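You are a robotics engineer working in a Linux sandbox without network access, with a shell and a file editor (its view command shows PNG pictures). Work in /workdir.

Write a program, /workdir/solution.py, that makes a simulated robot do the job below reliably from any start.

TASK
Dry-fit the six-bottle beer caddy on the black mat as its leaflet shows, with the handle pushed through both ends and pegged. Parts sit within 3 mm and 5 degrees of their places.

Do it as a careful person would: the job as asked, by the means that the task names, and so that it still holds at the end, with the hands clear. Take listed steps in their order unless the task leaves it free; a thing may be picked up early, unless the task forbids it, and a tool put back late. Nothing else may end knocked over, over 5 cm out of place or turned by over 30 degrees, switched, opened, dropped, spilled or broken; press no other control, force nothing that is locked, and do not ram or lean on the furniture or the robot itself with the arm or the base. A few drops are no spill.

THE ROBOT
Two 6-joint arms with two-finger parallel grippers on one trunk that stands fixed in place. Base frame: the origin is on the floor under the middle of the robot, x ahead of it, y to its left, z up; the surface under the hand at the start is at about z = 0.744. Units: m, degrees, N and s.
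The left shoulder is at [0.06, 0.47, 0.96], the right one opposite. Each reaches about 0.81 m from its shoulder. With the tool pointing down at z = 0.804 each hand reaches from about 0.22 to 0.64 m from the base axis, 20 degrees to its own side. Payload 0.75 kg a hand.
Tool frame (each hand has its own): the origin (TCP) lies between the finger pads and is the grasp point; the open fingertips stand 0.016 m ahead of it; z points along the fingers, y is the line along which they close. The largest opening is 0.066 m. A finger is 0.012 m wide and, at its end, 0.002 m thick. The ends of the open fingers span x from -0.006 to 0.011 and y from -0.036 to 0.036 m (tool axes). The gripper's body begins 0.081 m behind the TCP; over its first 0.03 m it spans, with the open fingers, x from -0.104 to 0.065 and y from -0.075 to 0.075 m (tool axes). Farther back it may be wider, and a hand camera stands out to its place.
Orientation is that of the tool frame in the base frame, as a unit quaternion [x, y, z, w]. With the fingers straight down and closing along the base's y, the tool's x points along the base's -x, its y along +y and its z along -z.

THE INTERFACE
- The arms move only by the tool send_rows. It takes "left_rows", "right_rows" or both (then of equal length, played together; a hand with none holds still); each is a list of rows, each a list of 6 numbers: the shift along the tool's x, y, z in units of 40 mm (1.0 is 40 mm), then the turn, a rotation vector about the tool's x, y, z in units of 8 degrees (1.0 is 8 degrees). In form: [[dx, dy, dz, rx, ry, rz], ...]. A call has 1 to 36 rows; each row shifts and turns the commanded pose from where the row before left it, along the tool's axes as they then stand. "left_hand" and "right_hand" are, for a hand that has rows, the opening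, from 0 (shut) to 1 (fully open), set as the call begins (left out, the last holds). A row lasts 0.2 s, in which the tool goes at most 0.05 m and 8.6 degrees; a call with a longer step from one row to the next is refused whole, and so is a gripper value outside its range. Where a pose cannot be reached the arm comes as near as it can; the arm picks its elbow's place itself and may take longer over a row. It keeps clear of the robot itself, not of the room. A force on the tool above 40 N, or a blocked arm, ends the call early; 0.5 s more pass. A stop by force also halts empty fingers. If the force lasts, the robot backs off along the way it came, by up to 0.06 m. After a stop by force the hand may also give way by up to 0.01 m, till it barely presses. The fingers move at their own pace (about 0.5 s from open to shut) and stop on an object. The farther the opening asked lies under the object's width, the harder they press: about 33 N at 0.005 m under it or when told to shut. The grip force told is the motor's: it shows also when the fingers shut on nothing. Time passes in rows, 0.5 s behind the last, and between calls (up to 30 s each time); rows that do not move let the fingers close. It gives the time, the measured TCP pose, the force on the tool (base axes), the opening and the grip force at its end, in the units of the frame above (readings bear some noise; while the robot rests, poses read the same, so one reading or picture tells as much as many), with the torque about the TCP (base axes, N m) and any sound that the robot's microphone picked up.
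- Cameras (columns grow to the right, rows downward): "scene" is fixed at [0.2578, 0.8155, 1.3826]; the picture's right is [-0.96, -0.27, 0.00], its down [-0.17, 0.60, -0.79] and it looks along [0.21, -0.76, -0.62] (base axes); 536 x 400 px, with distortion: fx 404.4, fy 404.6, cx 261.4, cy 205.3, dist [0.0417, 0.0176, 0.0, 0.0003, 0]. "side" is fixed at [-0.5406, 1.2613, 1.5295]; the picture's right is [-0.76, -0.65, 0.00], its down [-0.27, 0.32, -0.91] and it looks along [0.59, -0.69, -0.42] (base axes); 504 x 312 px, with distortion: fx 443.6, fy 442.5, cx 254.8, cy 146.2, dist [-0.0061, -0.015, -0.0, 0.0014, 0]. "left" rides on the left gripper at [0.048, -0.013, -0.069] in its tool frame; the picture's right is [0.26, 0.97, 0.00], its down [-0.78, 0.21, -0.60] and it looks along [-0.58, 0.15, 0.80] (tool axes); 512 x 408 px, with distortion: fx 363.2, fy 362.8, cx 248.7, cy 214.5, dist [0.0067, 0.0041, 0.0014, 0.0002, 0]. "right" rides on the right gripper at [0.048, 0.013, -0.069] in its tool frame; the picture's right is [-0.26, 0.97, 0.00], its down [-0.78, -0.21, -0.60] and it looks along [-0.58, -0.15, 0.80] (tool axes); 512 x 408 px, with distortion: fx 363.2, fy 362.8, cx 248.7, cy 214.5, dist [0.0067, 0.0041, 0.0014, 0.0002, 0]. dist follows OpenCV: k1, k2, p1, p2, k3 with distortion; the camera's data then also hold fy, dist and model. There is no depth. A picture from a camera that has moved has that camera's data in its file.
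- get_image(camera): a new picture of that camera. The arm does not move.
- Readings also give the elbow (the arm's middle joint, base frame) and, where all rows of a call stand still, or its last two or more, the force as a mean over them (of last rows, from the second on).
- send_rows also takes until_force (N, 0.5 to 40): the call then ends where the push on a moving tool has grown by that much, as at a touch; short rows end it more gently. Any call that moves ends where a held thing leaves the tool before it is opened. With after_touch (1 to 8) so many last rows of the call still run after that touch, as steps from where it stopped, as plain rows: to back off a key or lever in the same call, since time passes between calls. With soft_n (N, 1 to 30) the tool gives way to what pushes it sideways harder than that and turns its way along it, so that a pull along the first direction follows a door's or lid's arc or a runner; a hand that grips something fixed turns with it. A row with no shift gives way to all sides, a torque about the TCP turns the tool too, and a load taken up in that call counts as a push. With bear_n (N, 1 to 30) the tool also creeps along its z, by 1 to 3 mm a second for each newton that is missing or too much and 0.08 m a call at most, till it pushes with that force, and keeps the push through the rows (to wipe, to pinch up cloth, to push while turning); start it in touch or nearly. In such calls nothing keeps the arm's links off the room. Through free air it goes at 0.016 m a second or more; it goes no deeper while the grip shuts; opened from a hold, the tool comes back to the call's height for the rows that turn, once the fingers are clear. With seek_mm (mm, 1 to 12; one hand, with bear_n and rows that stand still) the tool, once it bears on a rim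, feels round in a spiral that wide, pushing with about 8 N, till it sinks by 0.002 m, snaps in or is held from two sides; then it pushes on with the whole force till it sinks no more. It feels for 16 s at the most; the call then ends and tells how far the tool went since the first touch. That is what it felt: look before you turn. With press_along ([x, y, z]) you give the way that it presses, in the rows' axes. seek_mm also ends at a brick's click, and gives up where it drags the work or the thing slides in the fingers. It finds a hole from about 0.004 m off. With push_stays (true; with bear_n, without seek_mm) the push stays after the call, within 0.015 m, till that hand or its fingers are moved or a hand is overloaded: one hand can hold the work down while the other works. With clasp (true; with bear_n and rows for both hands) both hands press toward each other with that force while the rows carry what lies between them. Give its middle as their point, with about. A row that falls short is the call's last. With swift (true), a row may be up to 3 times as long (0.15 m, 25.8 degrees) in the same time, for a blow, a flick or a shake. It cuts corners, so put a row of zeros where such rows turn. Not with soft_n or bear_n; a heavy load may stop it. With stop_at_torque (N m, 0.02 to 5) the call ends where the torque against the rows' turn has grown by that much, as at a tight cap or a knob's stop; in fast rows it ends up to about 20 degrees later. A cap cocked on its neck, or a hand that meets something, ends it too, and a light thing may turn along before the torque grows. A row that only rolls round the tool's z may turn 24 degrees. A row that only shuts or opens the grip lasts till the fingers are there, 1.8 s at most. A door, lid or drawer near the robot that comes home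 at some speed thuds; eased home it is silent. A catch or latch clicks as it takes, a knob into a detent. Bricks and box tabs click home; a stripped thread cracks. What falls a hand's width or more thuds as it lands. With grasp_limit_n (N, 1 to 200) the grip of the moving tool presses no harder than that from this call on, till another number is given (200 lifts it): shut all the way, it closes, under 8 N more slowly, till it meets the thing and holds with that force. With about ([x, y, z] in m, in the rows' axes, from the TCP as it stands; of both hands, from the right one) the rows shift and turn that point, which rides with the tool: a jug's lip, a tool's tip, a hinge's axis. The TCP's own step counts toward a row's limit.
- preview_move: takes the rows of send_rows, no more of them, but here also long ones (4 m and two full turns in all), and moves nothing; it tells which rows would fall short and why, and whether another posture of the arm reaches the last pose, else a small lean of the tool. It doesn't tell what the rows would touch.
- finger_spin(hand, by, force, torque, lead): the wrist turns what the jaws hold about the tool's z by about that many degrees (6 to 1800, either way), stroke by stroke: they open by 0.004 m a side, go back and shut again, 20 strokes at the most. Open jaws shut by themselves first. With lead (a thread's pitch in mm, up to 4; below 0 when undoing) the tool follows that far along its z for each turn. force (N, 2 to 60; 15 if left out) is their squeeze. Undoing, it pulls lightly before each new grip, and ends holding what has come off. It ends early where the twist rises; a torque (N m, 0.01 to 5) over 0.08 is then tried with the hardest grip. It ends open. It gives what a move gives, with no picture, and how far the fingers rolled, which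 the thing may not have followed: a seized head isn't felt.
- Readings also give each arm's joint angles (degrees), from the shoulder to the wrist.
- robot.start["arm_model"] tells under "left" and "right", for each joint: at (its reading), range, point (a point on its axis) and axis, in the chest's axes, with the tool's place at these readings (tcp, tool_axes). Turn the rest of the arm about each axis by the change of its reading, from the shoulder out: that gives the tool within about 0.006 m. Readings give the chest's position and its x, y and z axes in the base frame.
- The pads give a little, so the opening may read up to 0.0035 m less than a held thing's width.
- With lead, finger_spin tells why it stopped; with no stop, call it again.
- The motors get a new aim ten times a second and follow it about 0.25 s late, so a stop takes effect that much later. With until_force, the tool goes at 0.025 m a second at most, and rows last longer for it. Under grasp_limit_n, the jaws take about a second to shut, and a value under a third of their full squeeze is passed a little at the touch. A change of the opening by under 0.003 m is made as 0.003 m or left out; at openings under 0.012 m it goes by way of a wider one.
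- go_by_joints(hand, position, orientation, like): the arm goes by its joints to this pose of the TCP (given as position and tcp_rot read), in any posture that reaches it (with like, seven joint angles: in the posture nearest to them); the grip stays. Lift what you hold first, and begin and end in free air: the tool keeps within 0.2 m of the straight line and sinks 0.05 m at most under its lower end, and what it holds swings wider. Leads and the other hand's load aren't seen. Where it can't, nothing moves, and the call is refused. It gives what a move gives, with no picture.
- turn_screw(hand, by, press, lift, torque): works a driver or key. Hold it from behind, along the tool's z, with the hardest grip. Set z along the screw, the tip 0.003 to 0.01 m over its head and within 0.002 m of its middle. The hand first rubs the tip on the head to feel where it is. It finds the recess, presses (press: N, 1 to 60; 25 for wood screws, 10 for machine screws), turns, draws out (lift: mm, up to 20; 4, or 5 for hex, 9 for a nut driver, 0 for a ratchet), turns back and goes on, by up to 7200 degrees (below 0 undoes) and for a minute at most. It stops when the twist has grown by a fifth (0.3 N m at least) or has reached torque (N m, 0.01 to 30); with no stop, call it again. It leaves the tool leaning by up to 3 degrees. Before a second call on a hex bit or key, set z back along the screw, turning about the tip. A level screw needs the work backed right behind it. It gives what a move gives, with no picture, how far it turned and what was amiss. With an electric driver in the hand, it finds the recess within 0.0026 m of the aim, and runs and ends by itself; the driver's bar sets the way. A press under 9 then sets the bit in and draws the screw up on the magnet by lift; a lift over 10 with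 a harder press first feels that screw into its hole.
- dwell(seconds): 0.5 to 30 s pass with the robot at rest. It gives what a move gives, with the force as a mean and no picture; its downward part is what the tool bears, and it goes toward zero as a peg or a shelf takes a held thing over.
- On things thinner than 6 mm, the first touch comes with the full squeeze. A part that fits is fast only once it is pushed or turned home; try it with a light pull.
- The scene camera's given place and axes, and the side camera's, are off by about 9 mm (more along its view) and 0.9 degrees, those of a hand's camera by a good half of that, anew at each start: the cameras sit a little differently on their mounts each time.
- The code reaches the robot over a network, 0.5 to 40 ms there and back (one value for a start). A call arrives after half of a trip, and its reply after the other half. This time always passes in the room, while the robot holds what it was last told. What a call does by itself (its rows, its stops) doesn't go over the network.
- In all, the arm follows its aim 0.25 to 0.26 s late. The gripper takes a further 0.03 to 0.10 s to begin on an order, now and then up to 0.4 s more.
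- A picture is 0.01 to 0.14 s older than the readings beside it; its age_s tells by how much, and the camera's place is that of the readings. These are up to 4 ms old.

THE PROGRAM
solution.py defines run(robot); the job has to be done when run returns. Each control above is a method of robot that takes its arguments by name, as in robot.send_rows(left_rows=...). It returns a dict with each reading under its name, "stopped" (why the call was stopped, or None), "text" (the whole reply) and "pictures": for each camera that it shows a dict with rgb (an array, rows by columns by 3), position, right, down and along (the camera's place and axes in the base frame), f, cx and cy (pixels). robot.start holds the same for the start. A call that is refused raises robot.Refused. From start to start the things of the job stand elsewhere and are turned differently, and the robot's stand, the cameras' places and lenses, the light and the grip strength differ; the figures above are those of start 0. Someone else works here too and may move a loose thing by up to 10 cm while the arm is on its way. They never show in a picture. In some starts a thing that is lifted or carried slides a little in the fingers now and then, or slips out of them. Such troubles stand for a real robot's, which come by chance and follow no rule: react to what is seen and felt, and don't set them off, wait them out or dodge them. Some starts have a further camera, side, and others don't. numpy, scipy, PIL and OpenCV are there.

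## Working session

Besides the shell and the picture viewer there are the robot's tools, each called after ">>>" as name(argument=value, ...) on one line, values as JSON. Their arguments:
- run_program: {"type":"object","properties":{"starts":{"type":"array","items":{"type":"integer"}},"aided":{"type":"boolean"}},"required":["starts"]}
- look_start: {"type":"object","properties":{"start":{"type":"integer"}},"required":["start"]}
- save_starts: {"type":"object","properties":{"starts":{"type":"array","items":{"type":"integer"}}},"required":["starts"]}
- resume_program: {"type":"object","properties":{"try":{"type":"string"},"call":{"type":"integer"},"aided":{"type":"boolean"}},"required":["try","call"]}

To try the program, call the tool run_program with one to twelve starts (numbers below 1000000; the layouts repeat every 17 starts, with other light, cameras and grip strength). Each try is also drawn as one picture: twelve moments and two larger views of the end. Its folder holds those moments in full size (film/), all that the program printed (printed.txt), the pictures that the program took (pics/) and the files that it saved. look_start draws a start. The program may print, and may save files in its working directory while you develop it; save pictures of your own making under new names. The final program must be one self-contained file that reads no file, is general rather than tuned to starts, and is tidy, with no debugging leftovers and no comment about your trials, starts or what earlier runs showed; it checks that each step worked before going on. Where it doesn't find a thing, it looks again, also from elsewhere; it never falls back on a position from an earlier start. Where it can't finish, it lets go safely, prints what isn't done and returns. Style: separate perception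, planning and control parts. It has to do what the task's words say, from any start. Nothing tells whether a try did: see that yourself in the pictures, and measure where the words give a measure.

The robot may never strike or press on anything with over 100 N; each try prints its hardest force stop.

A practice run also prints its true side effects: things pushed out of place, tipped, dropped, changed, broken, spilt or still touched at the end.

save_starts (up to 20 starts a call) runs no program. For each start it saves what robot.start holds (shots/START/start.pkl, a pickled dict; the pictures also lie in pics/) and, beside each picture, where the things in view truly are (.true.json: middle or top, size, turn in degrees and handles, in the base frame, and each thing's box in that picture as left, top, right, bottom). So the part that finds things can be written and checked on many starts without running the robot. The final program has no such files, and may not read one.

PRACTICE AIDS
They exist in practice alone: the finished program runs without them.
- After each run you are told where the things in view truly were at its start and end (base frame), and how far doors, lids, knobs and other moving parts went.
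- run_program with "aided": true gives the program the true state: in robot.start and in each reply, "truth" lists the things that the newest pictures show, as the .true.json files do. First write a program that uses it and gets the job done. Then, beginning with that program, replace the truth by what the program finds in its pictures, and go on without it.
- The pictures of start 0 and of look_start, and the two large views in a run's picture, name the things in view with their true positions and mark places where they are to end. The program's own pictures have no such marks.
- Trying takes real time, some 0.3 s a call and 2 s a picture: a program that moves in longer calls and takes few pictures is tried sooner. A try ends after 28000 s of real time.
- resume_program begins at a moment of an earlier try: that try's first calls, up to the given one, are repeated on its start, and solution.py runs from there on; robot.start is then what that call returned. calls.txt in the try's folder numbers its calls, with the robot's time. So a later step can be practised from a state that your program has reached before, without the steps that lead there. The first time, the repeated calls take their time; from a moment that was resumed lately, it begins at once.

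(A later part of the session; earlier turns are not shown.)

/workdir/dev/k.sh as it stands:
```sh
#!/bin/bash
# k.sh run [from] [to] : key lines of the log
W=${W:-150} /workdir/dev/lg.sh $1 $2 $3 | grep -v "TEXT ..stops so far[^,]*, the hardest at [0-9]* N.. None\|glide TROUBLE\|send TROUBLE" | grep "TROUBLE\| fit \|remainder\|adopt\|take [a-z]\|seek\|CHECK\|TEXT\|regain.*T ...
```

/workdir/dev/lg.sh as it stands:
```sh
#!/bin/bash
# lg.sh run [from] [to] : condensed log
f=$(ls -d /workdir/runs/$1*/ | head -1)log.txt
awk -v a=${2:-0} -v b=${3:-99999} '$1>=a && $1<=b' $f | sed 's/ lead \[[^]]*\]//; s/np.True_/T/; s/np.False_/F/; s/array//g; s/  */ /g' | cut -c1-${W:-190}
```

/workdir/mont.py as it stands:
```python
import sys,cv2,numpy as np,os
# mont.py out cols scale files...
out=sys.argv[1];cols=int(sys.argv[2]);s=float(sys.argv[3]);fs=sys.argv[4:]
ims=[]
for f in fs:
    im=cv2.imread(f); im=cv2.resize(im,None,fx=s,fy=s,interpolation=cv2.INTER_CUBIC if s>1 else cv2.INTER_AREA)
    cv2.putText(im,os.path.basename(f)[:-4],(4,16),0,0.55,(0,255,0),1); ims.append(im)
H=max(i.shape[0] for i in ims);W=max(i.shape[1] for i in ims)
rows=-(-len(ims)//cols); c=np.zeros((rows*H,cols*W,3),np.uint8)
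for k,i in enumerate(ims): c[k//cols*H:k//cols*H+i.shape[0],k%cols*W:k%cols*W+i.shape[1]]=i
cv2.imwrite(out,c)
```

View /workdir/v/a.jpg

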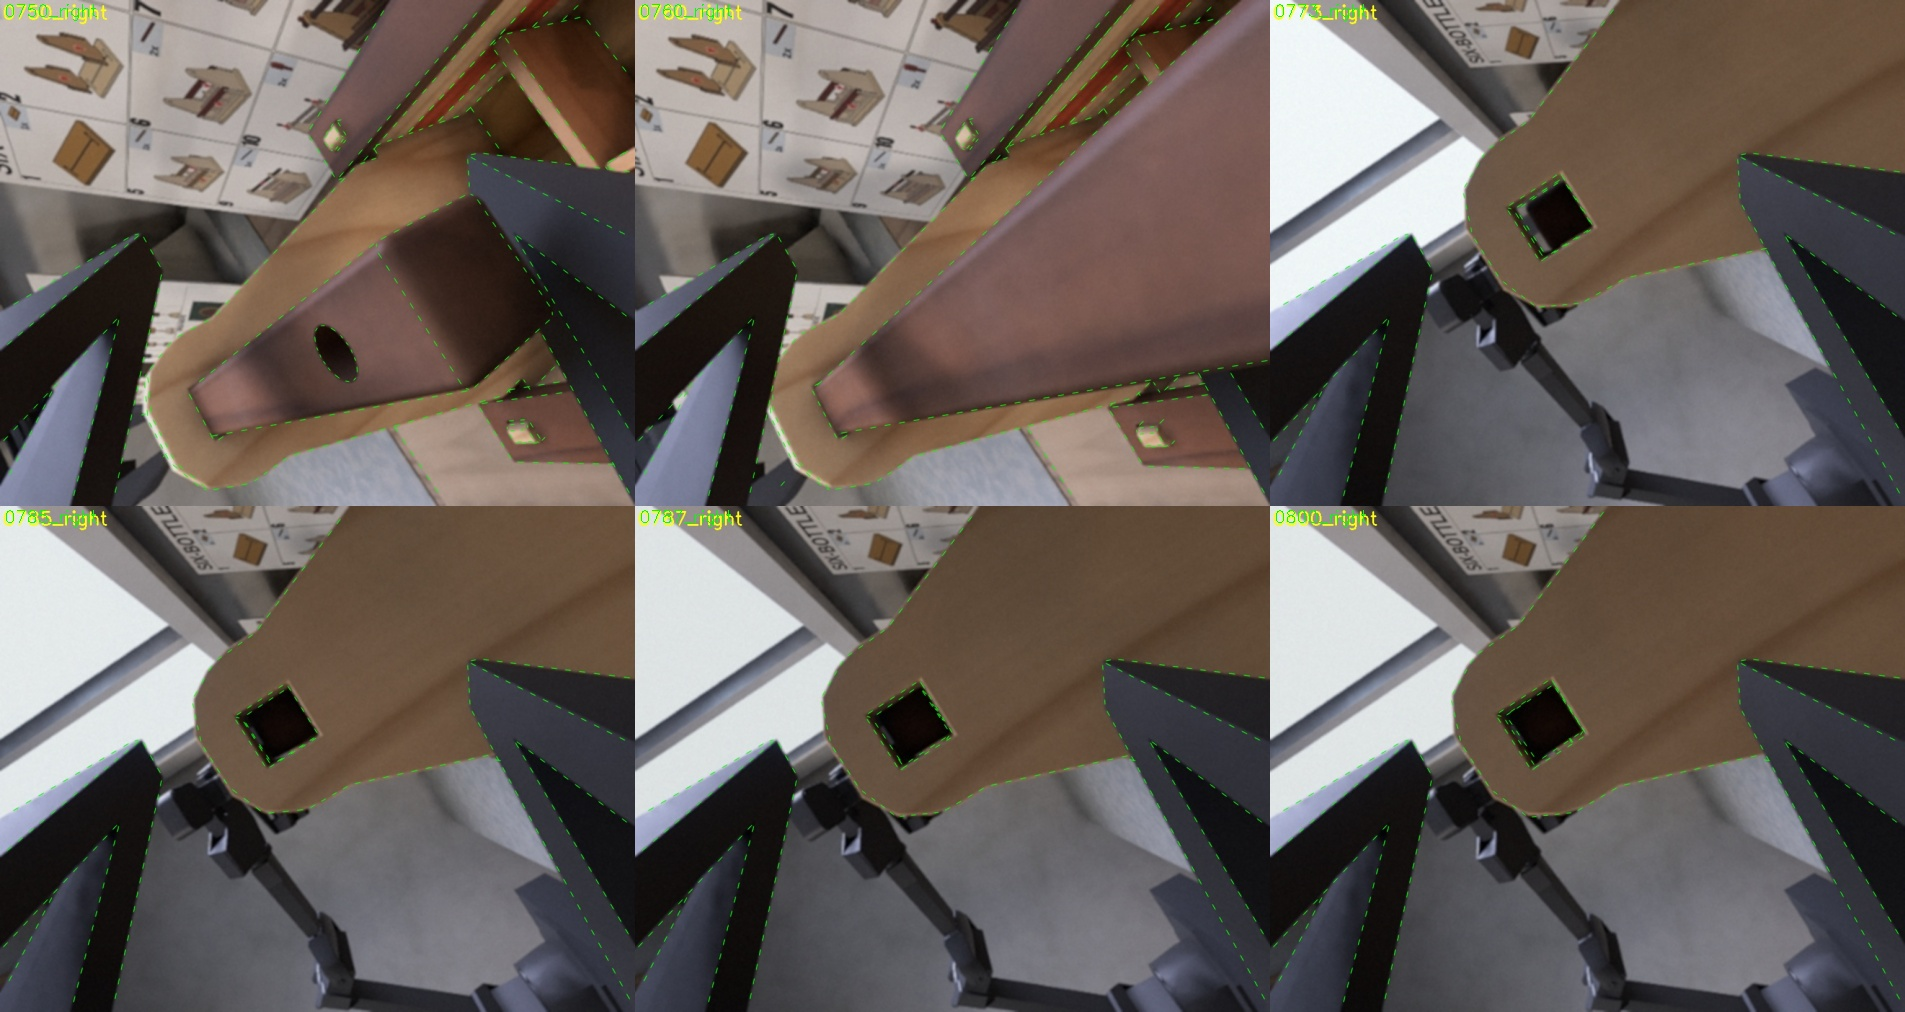

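```bash
cd /workdir && cat src/j_look.py
```

```text
# ---------------------------------------------------------------- planning: where to look from

class Question:
    """How a frame stands against others. Each term is another frame, a pose, and the tolerance in its axes."""

    def __init__(self, world, frame_, *terms):
        self.world, self.frame, self.terms = world, frame_, terms
        self.point = terms[0][1][:3, 3]
        roots = [each.root for each in (frame_, *[term[0] for term in terms]) if isinstance(each, Body)]
        self.bodies = [body for body in world.present() if body.root in roots and norm(body.pose[:3, 3] - self.point) < 0.35]

    def doubt(self, cov=None):
        """What is open of the answer, as a share of the tolerance."""
        rows = np.vstack([self.frame.against(other, at) / tolerance[:, None] for other, at, tolerance in self.terms])
        variances = np.sum(rows @ (self.world.belief.cov if cov is None else cov) * rows, 1)
        return np.sum(variances ** 2) ** 0.25


@contextmanager
def supposing(world, hand, q):
    """Lets the world be, for a while, as if the arm stood at these joint angles."""
    saved, read = world.belief.save(), hand.parent.read
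    hand.move(hand.reading_for(q))
    try:
        yield
    finally:
        world.belief.restore(saved)
        hand.parent.read = read


@contextmanager
def doubting(world, part):
    """Lets the world be, for a while, as if a part were only roughly known."""
    saved, lost, part.lost = world.belief.save(), part.lost, False
    part.disturb(spread(4, 4))
    try:
        yield
    finally:
        world.belief.restore(saved)
        part.lost = lost


class Lookout:
    """Finds the posture from which a hand's camera tells the most."""

    def __init__(self, world, hand, used=()):
        """used: places of cameras whose lines of sight are to be avoided."""
        self.world, self.hand, self.camera, self.used = world, hand, world.cameras[hand.name], used
        self.rng = np.random.default_rng()

    def eyes(self, point, ranges, number=8000):
        """Camera poses all around a point that look at it."""
        sights = unit(self.rng.normal(size=(number, 3)))
        sights[:, 2] = 0.1 - np.abs(sights[:, 2])
        along = unit(sights + self.rng.normal(0, 0.12, (number, 3)))
        right = unit(np.cross(along, self.rng.normal(size=(number, 3))))
        return frame(np.stack([right, np.cross(along, right), along], 2), point - sights * self.rng.uniform(*ranges, (number, 1)))

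    def postures(self, space, eyes, point, count):
        """Free postures for some of the camera poses, rather those that are near the point and have it in plain sight."""
        q = self.hand.linkage.joints(eyes @ inv(self.camera.value))
        fresh = np.all([unit(eyes[:, :3, 3] - point) @ unit(place - point) < np.cos(28 * DEG) for place in self.used], 0)
        rows = np.flatnonzero((self.hand.linkage.leeway(q) > 4 * DEG) & fresh)[:1200]
        rows = rows[space.clearance(q[rows]) >= 0.8 * space.SAFE]
        screens = Boxes.join([Space.arm_of(self.world.other(self.hand), margin=0), *[body.boxes for body in self.world.present()]])
        places = eyes[rows, :3, 3]
        ends = point + 0.02 * unit(places - point)
        hidden = [screens.entry(place, end[None])[0] < 1 for place, end in zip(places[:300], ends)]
        costs = (space.length(self.hand.q, q[rows]) * 0.5 + 4 * norm(places - point) + self.rng.exponential(0.4, len(rows)))[:300]
        return q[rows[np.argsort(costs + 0.7 * np.array(hidden))[:count]]]

    def promise(self, question):
        """The doubt that a picture from the present posture would leave."""
        sighting = Sighting(self.world, self.hand.name, self.world.pictures[self.hand.name])
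        seen = sighting.stretches(question.bodies, spacing=24, margin=15)
        if len(seen) < 3:
            return question.doubt()
        return question.doubt(self.world.belief.narrowed(seen.rows, sighting.worth(seen, 0.7)))

    def best(self, space, question):
        """The best posture for a question, and the doubt that it leaves."""
        may_stay = space.clearance(self.hand.q) >= 0.6 * space.SAFE and not self.used
        found = [(np.log(self.promise(question)), self.hand.q)] if may_stay else []
        eyes = self.eyes(question.point, (0.13, 0.38))
        for count in (20, 12):
            for q in self.postures(space, eyes, question.point, count):
                effort = 0.1 + 0.15 * space.length(self.hand.q, q)
                with supposing(self.world, self.hand, q):
                    found.append((np.log(self.promise(question)) + effort, q))
            if not found:
                raise NoWay("there is no place to look from")
            found.sort(key=lambda each: each[0])
            steps = self.rng.normal(size=(150, 6)) * spread(25, 8)
            eyes = self.hand.linkage.tool(found[0][1]) @ self.camera.value @ frame(Rotation.from_rotvec(steps[:, 3:]).as_matrix(), steps[:, :3])
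        return found[0][1], np.exp(found[0][0])

    def widest(self, space, unseen):
        """The posture that shows the most of what has not been seen yet, and how much that is."""
        found = [(0, self.hand.q)]
        for point in self.rng.choice(unseen.points, 6, p=unseen.odds / unseen.odds.sum()):
            for q in self.postures(space, self.eyes(point, (0.25, 0.42), 1500), point, 5):
                shown = unseen.shown(self.world.pictures[self.hand.name], self.hand.linkage.tool(q) @ self.camera.value, self.hand, q)
                found.append((unseen.odds @ shown / (1 + 0.3 * space.length(self.hand.q, q)), q))
        return max(found, key=lambda each: each[0])


class Unseen:
    """The spots of the bench where a lost part may still be."""

    def __init__(self, world, last):
        self.world = world
        x, y = grid(np.arange(-0.3, 0.17, 0.03), np.arange(-0.43, 0.6, 0.03))
        above = apply(world.bench.pose, np.c_[x, y, np.full(len(x), 0.4)])
        self.things = Boxes.join([TABLE.at(world.bench.pose), *[body.boxes for body in world.present()]])
        drops = np.array([min(self.things.entry(point, point[None] - 0.5 * EZ)[0], 0.8) for point in above])
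        self.points = above - np.outer(0.5 * drops - 10 * MM, EZ)
        self.odds = 1 + 8 * np.exp(-0.5 * (norm((self.points - last)[:, :2]) / 0.1) ** 2)

    def shown(self, picture, eye, hand, q):
        """Which spots a hand's camera has in plain sight."""
        points = local(eye, self.points)
        screens = Boxes.join([self.things, *[FINGERS[side].boxes.at(hand.linkage.tool(q) @ shift(y=side * FULL_OPEN / 2)) for side in FINGERS]])
        near = picture.inside(picture.project(points), 15) & (points[:, 2] > 0.05) & (norm(points) < 0.55)
        near[near] = np.isinf(screens.entry(eye[:3, 3], self.points[near]))
        return near

    def strike(self, sighting):
        if sighting.name in HANDS:
            eye, hand = self.world.bench.pose @ sighting.eye, self.world.hands[sighting.name]
            q = hand.linkage.joints(eye @ inv(sighting.camera.value))
            self.odds[self.shown(sighting.picture, eye, hand, q)] *= 0.15
```

```bash
cd /workdir && sed -n '/^class Stretches/,$p' src/c_view.py; dev/k.sh 022_start35 999 1300 | cut -c1-170 | head -70
```

```text
class Stretches:
    """The short stretches of edge that solids show to a camera."""

    def __init__(self, picture, camera, solids, wanted, screens, spacing=12, margin=3):
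        """solids: (shape, pose) pairs; wanted: whose edges to take; screens: boxes that also hide things."""
        eye = camera[:3, 3]
        parts = [self.cut(picture, camera, index, *solids[index], spacing, margin) for index in wanted]
        self.owner, self.edge, self.point, self.pixel, self.normal, self.length, lift = (
            np.concatenate(column) for column in zip(*parts))
        probe = self.point + lift * 0.15 * MM
        back = unit(eye - probe)
        clear = np.isinf(screens.entry(eye, probe + back * 2 * MM))
        for index, (shape, pose) in enumerate(solids):
            rows = np.flatnonzero(clear & (norm(np.cross(back, apply(pose, shape.middle) - eye)) < shape.radius))
            if len(rows):
                ends = probe[rows] + back[rows] * np.where(self.owner[rows] == index, 0.4 * MM, 2 * MM)[:, None]
                clear[rows] = np.isinf(shape.entry(local(pose, eye), local(pose, ends)))
        self.keep(clear)

    @staticmethod
    def cut(picture, camera, index, shape, pose, spacing, margin):
        to_camera = inv(camera) @ pose
        sight = unit(local(pose, camera[:3, 3]) - shape.edges[:, :2].mean(1))
        facing = np.einsum("ij,ikj->ik", sight, shape.edges[:, 2:]) > 0
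        outline = facing[:, 0] != facing[:, 1]
        edge = np.flatnonzero(np.where(shape.soft, outline, facing.any(1)))
        a, b = (apply(to_camera, shape.edges[edge, k]) for k in (0, 1))
        front = np.maximum(a[:, 2], b[:, 2]) > 0.03
        edge, a, b = edge[front], a[front], b[front]
        cut = np.clip((0.02 - a[:, 2]) / np.where(a[:, 2] == b[:, 2], 1e-9, b[:, 2] - a[:, 2]), 0, 1)
        s0, s1 = np.where(a[:, 2] < 0.02, cut, 0), np.where(b[:, 2] < 0.02, cut, 1)
        p0, p1 = a + s0[:, None] * (b - a), a + s1[:, None] * (b - a)
        span = norm(p1[:, :2] / p1[:, 2:] - p0[:, :2] / p0[:, 2:]) * picture.focal[0]
        count = np.where(span > 3.5, np.ceil(span / spacing), 0).astype(int)
        row = np.repeat(np.arange(len(edge)), count)
        even = (np.arange(len(row)) - np.repeat(np.cumsum(count) - count, count) + 0.5) / count[row]
        true = even * p0[row, 2] / (even * p0[row, 2] + (1 - even) * p1[row, 2])
        point = p0[row] + true[:, None] * (p1 - p0)[row]
        pixel = picture.project(point)
        tangent = unit(picture.project(point + 1e-4 * unit(b - a)[row]) - pixel)
        ok = picture.inside(pixel, margin)
        row, edge = row[ok], edge[row[ok]]
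        lift = unit(shape.edges[edge, 2] + shape.edges[edge, 3]) @ pose[:3, :3].T
        return (np.full(len(row), index), edge, apply(camera, point[ok]), pixel[ok],
                tangent[ok, ::-1] * [1, -1], span[row] / count[row], lift)

    def __len__(self):
        return len(self.pixel)

    def add(self, **columns):
        vars(self).update(columns)

    def keep(self, mask):
        self.add(**{name: column[mask] for name, column in vars(self).items()})

    def crowded(self, within=2.5):
        """Marks stretches that run so close beside another that the picture merges them."""
        pairs = cKDTree(self.pixel).query_pairs(7, output_type="ndarray")
        i, j = pairs.T
        apart = np.abs(np.sum((self.pixel[j] - self.pixel[i]) * self.normal[i], 1))
        close = ((np.abs(np.sum(self.normal[i] * self.normal[j], 1)) > 0.96) & (apart < within) & (apart > 0.6))
        out = np.zeros(len(self.pixel), bool)
        out[pairs[close].ravel()] = True
        return out
999 fit -> (([ 3.2, 0.9, -0.3, -0.2, 0.5, -0.3]), 'floor', ([-4.3, 49.5, 0.8, 0.5, -0.2, -7.9]))
999 adopt -> ('handle0', T, ([ 3.2, 0.9, -0.3, -0.2, 0.5, -0.3]))
999 CHECKPOINT 16 peg 999
999 take peg0 left c[ 0. 0. 19.] tilt 22 head -106 q[ 4. 50. 64. 22. 72. -110.] cost 0.0
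1009 take peg0 right c[ 0. -0. 7.] tilt 81 head 82 q[ 42. 28. 91. 110. 42. 54.] cost 11.9
1020 take peg0 left c[ 0. -0. 19.] tilt 28 head -36 q[ 59. 41. 57. -13. 57. 133.] cost 4.9
1030 fit peg0 f1.0 left c[-0. -0. 19.] tilt 98 head -38 q[ 52. 63. 36. -140. 22. 140.] cost 4.7
1037 regain -> ('end_panel0', True)
1043 rem 7.1 a 1.2 off [-0.7 0.5 7. 1. -0.9 0.2]
1049 regain -> ('floor0', True)
1055 rem 5.8 a 3.6 off [-2. 2.6 5.8 0.8 -0.6 0.4]
1061 regain -> ('floor0', True)
1067 rem 8.3 a 7.0 off [-3.2 5.9 8.3 0.5 -0.3 0.9]
1072 regain -> ('floor0', True)
1078 rem 1.5 a 2.5 off [ 2. -2.1 1.5 0.5 0.1 -0.7]
1080 rem 1.3 a 2.9 off [-2.7 0. 1.3 0.7 0.1 -0.3]
1083 fit -> (([-1.4, 0.6, -0.4, 0. , 0. , 0. ]), 'floor', ([-6.1, 49.6, 0.9, 0.3, -0.3, -7.5]))
1083 adopt -> ('peg0', False, ([-1.4, 0.6, -0.4, -0. , 0. , -0. ]))
1083 seek peg0
1114 seek -> (True, '[601. -46. 766.] x[-0.03 0.13 0.99] z[ 0.58 -0.8 0.12]')
1114 take peg1 left c[ 0. 0. 19.] tilt 37 head -107 q[ 9. 52. 66. 38. 73. -114.] cost 0.0
1125 take peg1 right c[-0. 0. 7.] tilt 96 head 114 q[27. 28. 90. 96. 90. 6.] cost 12.6
1139 take peg1 left c[-0. 0. 19.] tilt 73 head -12 q[ 70. 23. 71. -73. 58. -123.] cost 6.1
1149 fit peg1 f1.0 left c[ 0. -1. 19.] tilt 83 head -38 q[ 52. 60. 32. -71. 14. 72.] cost 6.0
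1155 line_up TROUBLE the peg has shifted too far in the fingers
1156 fit TROUBLE the peg has shifted too far in the fingers
1158 take peg1 right c[-0. 0. 7.] tilt 41 head 47 q[ 64. 3. 77. -13. 61. -5.] cost 12.8
1169 take peg1 left c[ 0. -0. 13.] tilt 92 head -20 q[ 66. 19. 106. -121. 57. -47.] cost 8.5
1178 take TROUBLE the fingers missed the peg
1180 take peg1 left c[ 0. 0. 19.] tilt 67 head -21 q[ 68. 34. 66. -68. 46. -103.] cost 8.0
1189 fit peg1 f1.0 left c[-1. -1. 19.] tilt 90 head -38 q[ 52. 61. 35. -115. 16. 116.] cost 7.3
1201 settle TROUBLE the left hand does not get to where it is sent
1201 line_up TROUBLE the left hand does not get to where it is sent
1202 fit TROUBLE the left hand does not get to where it is sent
1203 fit peg1 f1.0 left c[-1. -2. 18.] tilt 88 head -38 q[ 52. 60. 36. -105. 15. 106.] cost 6.7
1213 settle TROUBLE the left hand does not get to where it is sent
1213 line_up TROUBLE the left hand does not get to where it is sent
1214 fit TROUBLE the left hand does not get to where it is sent
1215 fit peg1 f1.0 left c[-1. -2. 17.] tilt 86 head -38 q[ 52. 60. 35. -96. 15. 97.] cost 6.1
1226 settle TROUBLE the left hand does not get to where it is sent
1226 line_up TROUBLE the left hand does not get to where it is sent
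1227 fit TROUBLE the left hand does not get to where it is sent
1228 fit peg1 f1.0 left c[-1. -2. 17.] tilt 87 head -38 q[ 53. 60. 35. -96. 15. 97.] cost 6.5
1238 settle TROUBLE the left hand does not get to where it is sent
1238 line_up TROUBLE the left hand does not get to where it is sent
1239 fit TROUBLE the left hand does not get to where it is sent
1240 fit peg1 f1.0 left c[-1. -2. 15.] tilt 86 head -38 q[ 53. 60. 35. -95. 14. 96.] cost 7.5
1250 settle TROUBLE the left hand does not get to where it is sent
1250 line_up TROUBLE the left hand does not get to where it is sent
1251 fit TROUBLE the left hand does not get to where it is sent
1252 fit peg1 f1.0 left c[-1. -2. 14.] tilt 85 head -38 q[ 53. 60. 35. -89. 14. 91.] cost 7.9
1255 line_up TROUBLE the peg has shifted too far in the fingers
1256 fit TROUBLE the peg has shifted too far in the fingers
1257 fit peg1 f1.0 left c[-1. -2. 14.] tilt 85 head -38 q[ 52. 59. 36. -90. 14. 91.] cost 8.1
1266 settle TROUBLE the left hand does not get to where it is sent
1266 line_up TROUBLE the left hand does not get to where it is sent
1267 fit TROUBLE the left hand does not get to where it is sent
1274 END floor0 [-3. 48.5 0.8 0.3 -0. -8.1] trust [3. 3.]
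1274 END end_panel0 [ 0.4 -0. 0.4 -0.1 0.1 0.1] trust [3. 3.]
1274 END end_panel1 [-0.2 0.5 0.1 -0.1 0.3 -0. ] trust [3. 3.]
1274 END long_divider0 [-0.5 0.2 -0.3 -0.1 -0.1 -0. ] trust [3. 2.9]
1274 END short_divider0 [ 0.2 0.9 0.4 -0.3 0.1 1.1] trust [3. 3.]
1274 END short_divider1 [ 0.1 0.8 0.5 0.2 -0. 1. ] trust [3. 2.9]
1274 END red_slat0 [-0.8 0. 0.7 0.3 0.2 -0. ] trust [3. 3.]
1274 END red_slat1 [-0.9 0.2 0.9 0.2 -0. -0. ] trust [3. 3.]
1274 END pale_slat0 [-0.8 0. 0.9 -0.8 0.1 -0.1] trust [3. 3.]
1274 END pale_slat1 [-0.7 0.2 0.6 -0.2 0.1 -0.1] trust [3. 3.]
1274 END pale_slat2 [-0.3 0.2 1. 0.3 -0.2 0.1] trust [3. 3.]
1274 END pale_slat3 [-0.6 0. 0.4 2.4 -0.1 -0.3] trust [3. 3.]
1274 END top_rail0 [ 0.3 0.7 0. -0.1 -0.1 0.2] trust [3. 3.]
```

```bash
cd /workdir && W=200 dev/lg.sh 022_start35 1030 1088 | grep -v "stroke\|line_up $" | head -90; ls runs/022_start35/ov | awk -F_ '$1>=1030 && $1<=1088' | tr '\n' ' '
```

```text
1030 1543 glide -> right err [-0.2 0.7 2.4] 0.3 F [ 9. 7. -6.] w 42.5
1030 1543 plan -> [('left', 4.7)]
1030 1543 fit peg0 fitting 1.0 left c[-0. -0. 19.] tilt 98 head -38 q[ 52. 63. 36. -140. 22. 140.] cost 4.7
1031 1546 travel -> 3 corners q[ 52. 61. 33. -130. 18. 129.] left err [-1.8 -1.1 3.7] 0.6 F [-11. 10. 4.] w 13.3
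1031 1547 best -> right promise 4.92
1033 1548 travel -> 3 corners q[ 15. 31. 109. 141. 61. 27.] right err [-0.9 -2.4 0.5] 0.3 F [-9. -4. 5.] w 65.5
1034 1549 look -> right floor0 247/0.71 end_panel0 1056/0.48 end_panel1 286/0.55 red_slat0 86/0.35 pale_slat1 81/0.49 top_rail0 361/0.62 handle0 186/0.30! peg0 158/0.69 | inhand [ 0.1 0. 0.3 -0.1 0.3 
1035 1550 glide -> left err [-0.1 0.8 -0.6] 0.2 F [-4. 6. 3.] w 13.3
1036 1551 look -> right floor0 236/0.74 end_panel0 1001/0.49 end_panel1 240/0.46 red_slat0 86/0.34 pale_slat1 81/0.50 top_rail0 362/0.61 handle0 186/0.41 peg0 299/0.55 | inhand [ 0. 0. 0.3 -0.1 0.1 -0
1037 1552 regain -> ('end_panel0', True)
1037 1552 regain -> ('floor0', False)
1037 1552 look -> left end_panel0 369/0.43 peg0 501/0.65 | inhand [ 0.7 -0.1 -0.7 0.3 0. 0.6]
1037 1552 settle [-0.6 0.8 1.9 0.6 0.3 -0.4]
1041 1553 settle -> [ 1. -0.9 1.1 0.6 -0.4 -0.5]
1041 1553 line_up -> doubt 3.32
1042 1555 glide -> left err [0.8 0.5 7.4] 0.6 F [-10. 10. 6.] w 13.3
1043 1556 look -> right floor0 213/0.72 end_panel0 990/0.36 end_panel1 241/0.56 red_slat0 86/0.35 pale_slat1 82/0.53 top_rail0 363/0.60 handle0 167/0.59 peg0 287/0.62 | inhand [ 0.8 -0.2 -0.7 0.3 0.8 
1043 1556 remainder -> 7.1 of 4.0 astray 1.2 off [-0.7 0.5 7. 1. -0.9 0.2]
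1044 1557 glide -> left err [ 1.6 -0.1 -3.3] 0.1 F [ 2. -4. -9.] w 13.3
1044 1558 best -> right promise 3.46
1045 1559 travel -> 3 corners q[ 13. 23. 99. 106. 62. -37.] right err [ 0.3 -0.8 -1.7] 0.3 F [-10. -2. 3.] w 65.5
1046 1560 look -> right end_panel0 535/0.42 end_panel1 74/0.58 long_divider0 130/0.63 short_divider1 69/0.66 top_rail0 61/0.48 handle0 139/0.75 peg0 242/0.60 | inhand [ 0.8 -0.2 -0.5 0.2 0.9 0.6]
1047 1560 glide -> left err [ 0.9 0.1 -3.1] 0.3 F [ 20. -18. -9.] w 13.3
1048 1561 look -> right end_panel0 535/0.50 end_panel1 74/0.59 long_divider0 130/0.59 short_divider1 69/0.67 top_rail0 61/0.57 handle0 118/0.65 peg0 240/0.64 | inhand [ 0.8 -0.2 -0.5 0.2 0.9 0.7]
1049 1562 regain -> ('end_panel0', False)
1049 1562 regain -> ('floor0', True)
1049 1562 look -> left end_panel0 354/0.36 peg0 500/0.63 | inhand [ 0.8 -0.2 -0.8 0.2 0.7 0.7]
1049 1562 settle [-0.3 2.5 3.6 0.3 -0.4 0.1]
1053 1563 settle -> [ 0.3 -0.9 2.9 0.9 -0.9 -0.1]
1053 1563 line_up -> doubt 4.66
1054 1566 glide -> left err [0. 0.3 6.1] 0.6 F [-5. 6. 6.] w 13.3
1055 1567 look -> right end_panel0 512/0.44 end_panel1 62/0.66 long_divider0 129/0.60 short_divider1 69/0.68 top_rail0 61/0.55 handle0 105/0.79 peg0 239/0.60 | inhand [ 0.7 -0.3 -0.9 0.2 0.9 0.6]
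1055 1567 remainder -> 5.8 of 4.0 astray 3.6 off [-2. 2.6 5.8 0.8 -0.6 0.4]
1056 1568 glide -> left err [ 0.3 1. -4.2] 0.3 F [ 14. -14. -8.] w 13.3
1056 1569 best -> right promise 2.43
1057 1570 travel -> 2 corners q[ 15. 21. 102. 117. 50. -48.] right err [ 0.3 0.2 -0.9] 0.1 F [15. 3. -5.] w 65.5
1058 1570 look -> right end_panel0 476/0.41 handle0 232/0.78 peg0 332/0.60 | inhand [ 0.7 -0.3 -0.9 0.6 0.8 0.7]
1059 1571 glide -> left err [-0.9 -1.2 -1.9] 0.3 F [ 16. -17. -7.] w 13.3
1060 1572 look -> right end_panel0 466/0.43 handle0 231/0.80 peg0 340/0.59 | inhand [ 0.7 -0.3 -0.9 0.9 0.7 0.7]
1061 1573 regain -> ('end_panel0', False)
1061 1573 regain -> ('floor0', True)
1061 1573 look -> left end_panel0 354/0.41 peg0 499/0.65 | inhand [ 0.9 -0.3 -1.1 0.8 0.5 0.5]
1061 1573 settle [-2.5 6.2 3. 0.3 -0.5 0.7]
1065 1574 settle -> [-1. -0. -1.4 -0.5 0.1 0.1]
1065 1574 line_up -> doubt 4.05
1066 1577 glide -> left err [0.2 0.1 7.8] 0.7 F [-5. 3. 7.] w 13.3
1067 1578 look -> right end_panel0 465/0.44 handle0 247/0.74 peg0 295/0.63 | inhand [ 0.9 -0.3 -1.3 0.8 0.3 0.2]
1067 1578 remainder -> 8.3 of 4.0 astray 7.0 off [-3.2 5.9 8.3 0.5 -0.3 0.9]
1068 1578 glide -> left err [ 0.8 -0.6 -2.9] 0.2 F [ 18. -18. -9.] w 13.3
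1068 1579 best -> right promise 1.85
1069 1580 look -> right end_panel0 482/0.45 handle0 232/0.79 peg0 324/0.63 | inhand [ 0.8 -0.3 -1.2 0.8 0.4 0.2]
1070 1581 glide -> left err [ 0.1 -1. -3.2] 0.4 F [ 18. -18. -8.] w 13.3
1071 1581 look -> right end_panel0 464/0.47 handle0 220/0.82 peg0 327/0.62 | inhand [ 0.8 -0.3 -1.2 0.8 0.5 0.4]
1072 1582 regain -> ('end_panel0', False)
1072 1582 regain -> ('floor0', True)
1072 1583 look -> left end_panel0 455/0.38 peg0 487/0.63 | inhand [ 0.8 -0.2 -1. 0.8 0.4 0.3]
1072 1583 settle [-4.6 -1.8 2.7 0.6 0.2 0.3]
1076 1584 settle -> [-0.8 0.4 -1.7 1.3 -1.4 0.3]
1076 1584 line_up -> doubt 4.16
1077 1588 glide -> left err [2.4 2. 0.7] 0.1 F [ 4. -3. 4.] w 13.3
1078 1588 look -> right end_panel0 409/0.39 handle0 202/0.78 peg0 276/0.47 | inhand [ 0.9 -0.2 -0.7 0.6 0.9 0.4]
1078 1588 remainder -> 1.5 of 4.0 astray 2.5 off [ 2. -2.1 1.5 0.5 0.1 -0.7]
1079 1589 glide -> left err [1.6 1.9 1.1] 0.4 F [-9. 8. 5.] w 13.3
1080 1590 look -> right end_panel0 330/0.55 handle0 202/0.77 peg0 235/0.59 | inhand [ 0.9 -0.2 -0.4 0.3 1.1 0.2]
1080 1590 remainder -> 1.3 of 4.0 astray 2.9 off [-2.7 0. 1.3 0.7 0.1 -0.3]
1081 1591 grip -> left F [-9. 10. 3.] w 43.3
1082 1591 glide -> left err [ 2.2 0.6 -1.7] 0.5 F [ 13. -19. -6.] w 43.3
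1083 1592 regain -> ('peg0', False)
1083 1592 look -> right end_panel0 431/0.52 handle0 203/0.74 peg0 239/-0.01!
1083 1592 fit -> (([-1.4, 0.6, -0.4, 0. , 0. , 0. ]), 'floor', ([-6.1, 49.6, 0.9, 0.3, -0.3, -7.5]))
1083 1592 adopt -> ('peg0', False, ([-1.4, 0.6, -0.4, -0. , 0. , -0. ]))
1083 1592 recover 
1083 1592 seek peg0
1084 1593 look -> scene floor0 350/0.37 end_panel0 168/0.45 end_panel1 475/0.34 long_divider0 72/0.38 short_divider0 72/0.61 red_slat1 67/0.33 pale_slat2 125/0.43 top_rail0 120/0.34 top_rail1 288/0.27
1085 1594 look -> side floor0 305/0.38 end_panel0 490/0.39 long_divider0 60/0.41 red_slat1 96/0.39 pale_slat2 107/0.59 top_rail0 98/0.44 top_rail1 182/0.41
1085 1595 best -> [ 570. -138. 1007.] x[ 0.53 -0.34 -0.78] z[0.68 0.72 0.15] score 17 wit 0 [(0, 0), (11, 32)]
1085 1595 sweep 1067
1087 1597 travel -> 2 corners q[ 87. 54. 54. -84. 49. -119.] left err [-1.1 -0.6 1.1] 0.3 F [-1. 13. 2.] w 65.9
1088 1598 look -> left floor0 537/0.65 end_panel0 205/0.51 red_slat1 84/0.56 pale_slat2 204/0.53!
1088 1600 best -> [ 565. -141. 1007.] x[-0.68 0.65 0.34] z[ 0.57 0.76 -0.31] score 16 wit 0 [(0, 0), (6, 23), (0, 0)]
1088 1600 sweep 728
1034_right.jpg 1036_right.jpg 1037_left.jpg 1037_regain.jpg 1043_right.jpg 1046_right.jpg 1048_right.jpg 1049_left.jpg 1049_regain.jpg 1055_right.jpg 1058_right.jpg 1060_right.jpg 1061_left.jpg 1061_regain.jpg 1067_right.jpg 1069_right.jpg 1071_right.jpg 1072_left.jpg 1072_regain.jpg 1078_right.jpg 1080_right.jpg 1083_regain.jpg 1083_right.jpg 1084_scene.jpg 1085_side.jpg 1088_left.jpg 
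```

```bash
cd /workdir && cat src/e_track.py
```

```text
# ---------------------------------------------------------------- perception: matching edges

class Evidence:
    """How much edge (pixels) of a body a picture should show, and which share of it is there beyond chance.

    Both are given for all edges, and then for those that tell the body's place along each of its axes."""

    def __init__(self, amount=np.zeros(4), found=np.zeros(4)):
        self.amount, self.found = amount, found
        self.support = found / np.maximum(amount, 1e-6)

    def __add__(self, other):
        return Evidence(self.amount + other.amount, self.found + other.found)

    @property
    def margin(self):
        return self.found - 0.25 * self.amount

    @property
    def votes(self):
        """What it adds to the trust in the body."""
        return np.r_[self.margin[0] / 30, (self.found[1:] - 0.15 * self.amount[1:]) / 10]

    @property
    def against(self):
        return self.votes.min() < -0.4


class Sighting:
    """One picture, set against what the world is believed to be."""

    def __init__(self, world, name, picture):
        self.world, self.belief, self.picture, self.name = world, world.belief, picture, name
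        self.camera = world.cameras[name]
        self.rng = np.random.default_rng(0)
        self.play = {body: self.belief.cov[body.slot, body.slot].copy() for body in world.bodies}
        self.evidence, self.refound = {}, []

    def solids(self):
        """What can be seen: (frame, shape, pose) of the bodies and the fingers, and the boxes of the arms."""
        solids = [(body, body.shape, body.pose) for body in self.world.present()]
        screens = []
        for hand in self.world.hands.values():
            solids += [(hand, shape, pose) for shape, pose in hand.fingers()]
            if hand is not self.camera.parent:
                screens.append(hand.boxes())
            else:
                screens += [roots.at(hand.pose @ shift(y=side * hand.opening / 2)) for side, roots in FINGER_ROOTS.items()]
        return solids, Boxes.join(screens)

    def stretches(self, frames, firm=None, spacing=12, margin=3):
        """The visible edges of some frames, with how each error moves their pixels.

        Firm edges are those that the body's own play leaves in place; firm=None takes all."""
        lens, picture, eye = self.camera.lens, self.picture, self.camera.pose
        picture.set_lens(lens.value)
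        solids, screens = self.solids()
        wanted = [k for k, solid in enumerate(solids) if solid[0] in frames]
        seen = Stretches(picture, eye, [solid[1:] for solid in solids], wanted, screens, spacing, margin)
        pull = picture.flow(local(eye, seen.point)) @ eye[:3, :3].T
        pull = np.concatenate([pull, np.cross(seen.point[:, None], pull)], 2)
        flow, own = np.zeros((len(pull), 2, len(self.belief.cov))), self.camera.motion()
        still, axis = np.ones(len(pull), bool), np.ones((len(pull), 4))
        for k in np.unique(seen.owner):
            body, mine = solids[k][0], seen.owner == k
            flow[mine] = pull[mine] @ (body.motion() - own)
            rows = np.einsum("ni,nij->nj", seen.normal[mine], pull[mine]) @ adjoint(body.pose)
            axis[mine, 1:] = unit(rows[:, :3]) ** 2
            if body in self.play and body.root is not body:
                still[mine] = np.sum(rows @ self.play[body] * rows, 1) < 2.0 ** 2
        flow[:, :, lens.slot] = np.dstack([seen.pixel - picture.centre, np.tile(np.eye(2), (len(pull), 1, 1))])
        seen.add(flow=flow, rows=np.einsum("ni,nij->nj", seen.normal, flow), firm=still, axis=axis,
                 plainness=np.array([solid[1].plainness for solid in solids])[seen.owner],
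                 edge=seen.edge + 1000 * seen.owner, owner=np.array([frames.index(solids[k][0]) for k in seen.owner], int))
        if firm is not None:
            seen.keep(still == firm)
        return seen

    def worth(self, seen, trust=1.0):
        """The weight of each stretch: those of one edge share its bias."""
        trust = trust * np.minimum(seen.length / 10, 1) * np.where(seen.crowded(), 0.15, 1)
        _, edge = np.unique(seen.edge, return_inverse=True)
        scale = self.picture.focal[0] / norm(seen.point - self.camera.pose[:3, 3])
        bias = (0.3 if self.name in HANDS else 1.5) ** 2 + (0.2 * MM * scale) ** 2
        return trust / (0.4 ** 2 + bias * np.bincount(edge, trust)[edge] / 2)

    def search(self, frames, firm, start, blur):
        """The correction that lays the edges best on those of the picture; None if there is no need to search."""
        seen = self.stretches(frames, None if firm else firm, spacing=20, margin=-25 if blur > 3 else 0)
        seen.keep(self.rng.permutation(len(seen))[:260])
        leading = seen.firm | (not firm)
        if leading.sum() < 2:
            return None
        used = np.flatnonzero(np.any(seen.flow != 0, (0, 1)))
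        values, vectors = np.linalg.eigh(self.belief.cov[np.ix_(used, used)])
        whiten = vectors[:, values > 1e-14] / np.sqrt(values[values > 1e-14])
        root = self.belief.cov[:, used] @ whiten
        moves, across = seen.flow.reshape(-1, len(root)) @ root, seen.rows[leading] @ root
        squares, modes = np.linalg.eigh(2 * across.T @ across / len(across))
        count = min(np.sum(squares > 1.0), 7)
        if count == 0:
            return None
        sizes, modes = np.sqrt(squares[-count:]), modes.T[-count:]
        now, moves = modes @ whiten.T @ start[used], (modes @ moves.T).astype(np.float32)
        layers = self.picture.edges.layers(seen.normal)
        weights, pixels = (seen.length / np.where(leading, 20, 30)).astype(np.float32), seen.pixel.astype(np.float32)

        def score(steps):
            shifted = pixels + (steps.astype(np.float32) @ moves).reshape(len(steps), -1, 2)
            return self.picture.edges.near(shifted, layers, blur) @ weights - 0.15 * np.sum((steps + now) ** 2, 1)

        width = np.ones(count) * 1.3 if blur > 3 else np.minimum(1.2, 3 / sizes)
        number = int(np.clip(150 * np.prod(np.maximum(width * sizes / blur, 1)), 600, 20000))
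        steps = self.rng.normal(size=(number, count)) * width * self.rng.uniform(0.3, 1.2, (number, 1))
        for jitter in (1.2, 0.8, 0.5, 0.3):
            best = steps[np.argsort(-score(steps))[:50]]
            noise = self.rng.normal(size=(1000, count)) * np.minimum(jitter * blur / sizes, 0.4)
            steps = np.vstack([best, np.repeat(best, 20, 0) + noise])
        return start + root @ (steps[np.argmax(score(steps))] @ modes)

    def solve(self, seen, start, sigma):
        """The correction that fits the stretches to the steps that lie about sigma from them."""
        likely = seen.strength * np.exp(-0.5 * ((seen.offset - seen.moved[:, None]) / sigma) ** 2)
        total = likely.sum(1)
        misses = np.sum(likely * seen.offset, 1) / np.maximum(total, 1e-9)
        seen.add(weight=self.worth(seen, total / (total + 0.08)) / max(sigma, 1) ** 2)
        used, _, gain = self.belief.gain(seen.rows, seen.weight)
        step = gain @ (seen.rows[:, used].T @ (seen.weight * (misses + seen.rows @ start)))
        seen.add(moved=seen.rows @ (step - start))
        return step

    def probe(self, frames, firm=None):
        """The stretches, with the colour steps that lie across them."""
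        seen = self.stretches(frames, firm)
        offset, strength = self.picture.steps(seen.pixel, seen.normal, seen.length, 8)
        seen.add(offset=offset, strength=strength, moved=np.zeros(len(seen)))
        return seen

    @staticmethod
    def weigh(seen, count):
        """The evidence for each of the frames."""
        near = np.abs(seen.offset - seen.moved[:, None])
        hit = np.max(seen.strength * np.exp(-0.5 * (near / 1.0) ** 2), 1, initial=0)
        chance = np.sum(seen.strength * ((near > 2.5) & (near < 8)), 1) * 0.2
        amounts = [seen.axis.T * seen.length * (seen.owner == k) for k in range(count)]
        return [Evidence(amount @ seen.plainness, amount @ (hit - chance)) for amount in amounts]

    def lay(self, frames, firm=None):
        """Fits the frames' edges to the picture, and keeps the result as far as the picture bears it out."""
        saved, step = self.belief.save(), np.zeros(len(self.belief.cov))

        def move_to(new):
            self.belief.restore(saved)
            self.belief.correct(new)
            return new

        searched = False
        for blur in (4, 2.5):
            found = self.search(frames, firm, step, blur)
            if found is not None:
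                step, searched = move_to(found), True
        for sigmas in ((2.5, 2, 1.5), (1.5, 1.1, 0.9)):
            seen, start = self.probe(frames, firm), step
            if len(seen) < 2:
                move_to(0 * step)
                return False
            for sigma in sigmas:
                step = self.solve(seen, start, sigma)
            move_to(step)
        for k, evidence in enumerate(self.weigh(seen, len(frames))):
            doubted = evidence.margin < (np.array([10, 5, 5, 5]) if searched and len(frames) == 1 else -3)
            seen.keep((seen.owner != k) | np.all(seen.axis[:, doubted] < 0.3, 1))
        if len(seen) < 2 or sum(self.weigh(seen, len(frames)), Evidence()).margin[0] < (10 if searched else 0):
            move_to(0 * step)
            return False
        move_to(self.solve(seen, start, 0.8))
        self.belief.cov = self.belief.narrowed(seen.rows, seen.weight)
        return True

    def absorb(self):
        """Takes the picture in. While it matches poorly, other ways to lay the edges are tried."""
        saved, tries = self.belief.save(), []
        for _ in range(3):
            self.belief.restore(saved)
            self.lay_all()
            total = self.total(self.evidence)
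            tries.append((total.margin[0], self.belief.save()))
            if total.support[0] > (0.4 if self.name in HANDS else 0.3):
                return
        self.belief.restore(max(tries, key=lambda each: each[0])[1])
        self.assess()

    def lay_all(self):
        """Lays the edges that stand firmly together, and the loose ones body by body, the plainest first."""
        bodies = self.world.present()
        seen = self.stretches(bodies, spacing=25, margin=-10)
        firm, loose = (np.bincount(seen.owner, seen.length * mask, len(bodies)) for mask in (seen.firm, ~seen.firm))
        groups = [(amount / 2, [body], False) for body, amount in zip(bodies, loose)]
        for root in {body.root: None for body in bodies}:
            family = [k for k, body in enumerate(bodies) if (body.root is root and firm[k] > 0) or body.parent is root]
            groups.append((firm[family].sum(), [bodies[k] for k in family], True))
        for amount, frames, still in sorted(groups, key=lambda group: -group[0]):
            if amount > 10:
                self.lay(frames, still)
        self.assess()

    def assess(self):
        bodies = self.world.present()
        self.evidence = dict(zip(bodies, self.weigh(self.probe(bodies), len(bodies))))
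        to_bench = inv(self.world.bench.pose)
        carried = [body.boxes.grown(1.5 * MM) for body in bodies if isinstance(body.parent, Hand)]
        self.eye, self.screens = to_bench @ self.camera.pose, Boxes.join([self.arms(), *carried]).at(to_bench)

    def arms(self):
        fingers = [shape.boxes.at(pose) for hand in self.world.hands.values() for shape, pose in hand.fingers()]
        return Boxes.join([self.solids()[1], *fingers]).grown(1.5 * MM)

    def total(self, bodies):
        return sum((self.evidence[body] for body in bodies), Evidence())

    def regain(self, body):
        """Looks near its last place for a body that is not there, and for what is fitted to it."""
        frames = self.world.family(body)
        saved, before, overall = self.belief.save(), self.total(frames), self.total(self.evidence)
        body.disturb(*body.play())
        if self.lay(frames) and (body.place is not None or body.parent is not self.world.bench or self.world.overlap(body) < 4 * MM):
            self.assess()
            after = self.total(frames)
            gain = min(after.margin[0] - max(before.margin[0], 0), self.total(self.evidence).margin[0] - overall.margin[0])
            if after.support[0] > (0.27 if after.votes[1] > 2 else 0.35) and not after.against and gain > 15:
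                self.refound.append(body)
                return True
        self.belief.restore(saved)
        self.assess()
        return False

    def slide(self, body):
        """Shifts a long part along its length if the picture shows that it ends elsewhere."""
        clue = Clue(self.picture, self.camera.pose, self.arms(), [each for each in self.world.present() if each is not body])
        steps = frame(place=np.outer(np.arange(-50, 51) * 2 * MM, EX))
        scores = clue.score(Marks(body.shape.edges, body.shape.soft, 1200), body.pose @ steps, 2.5)
        if scores.max() < max(scores[48:53].max(), 0) + 25:
            return
        saved, before = self.belief.save(), self.evidence[body]
        body.value = body.value @ steps[np.argmax(scores)]
        body.disturb(spread((5, 0.5, 0.5), 0.3))
        self.lay([body])
        self.assess()
        after = self.evidence[body]
        if after.support[0] > 0.3 and after.votes[:2].sum() > before.votes[:2].sum() + 1 and not after.against:
            self.refound.append(body)
        else:
            self.belief.restore(saved)
            self.assess()

    def roll(self, handle):
        """Turns the handle about its length if the picture shows its bores on the other two faces."""
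        before, quarter = self.evidence[handle].found[0], frame(rx(90 * DEG))
        handle.relabel(quarter)
        self.assess()
        if self.evidence[handle].found[0] < before + 15:
            handle.relabel(inv(quarter))
            self.assess()

    def regain_parts(self, recent):
        free = [part for part in self.evidence if part.kind and (part.place is None or part.kind is PANEL or part is recent)]
        for part in sorted(free, key=lambda each: self.evidence[each].margin[0]):
            if self.evidence[part].against:
                self.regain(part)
        return self.total(self.evidence).margin[0]

    def review(self, recent=None):
        """Looks again for the parts that can shift, or for the whole caddy, if the picture speaks against them."""
        caddy, saved = self.total(self.world.family(self.world.floor)), self.belief.save()
        margin = self.regain_parts(recent)
        if caddy.margin[0] < 0.08 * caddy.amount[0] - 10:
            unmoved = self.belief.save()
            self.belief.restore(saved)
            self.assess()
            if not self.regain(self.world.floor) or self.regain_parts(recent) < margin + 30:
                self.belief.restore(unmoved)
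                self.assess()
        if recent in self.evidence and recent.may_slide:
            self.slide(recent)
            if recent.kind is HANDLE:
                self.roll(recent)
        for body, evidence in self.evidence.items():
            body.trust = np.full(2, 0.5) if body in self.refound else np.clip(body.trust + evidence.votes[:2], -1, 3)
```

```bash
cd /workdir && python3 mont.py v/a.jpg 3 0.62 runs/022_start35/ov/{1036_right,1060_right,1072_left,1078_right,1080_right,1083_right}.jpg
```

```text
(no output)
```

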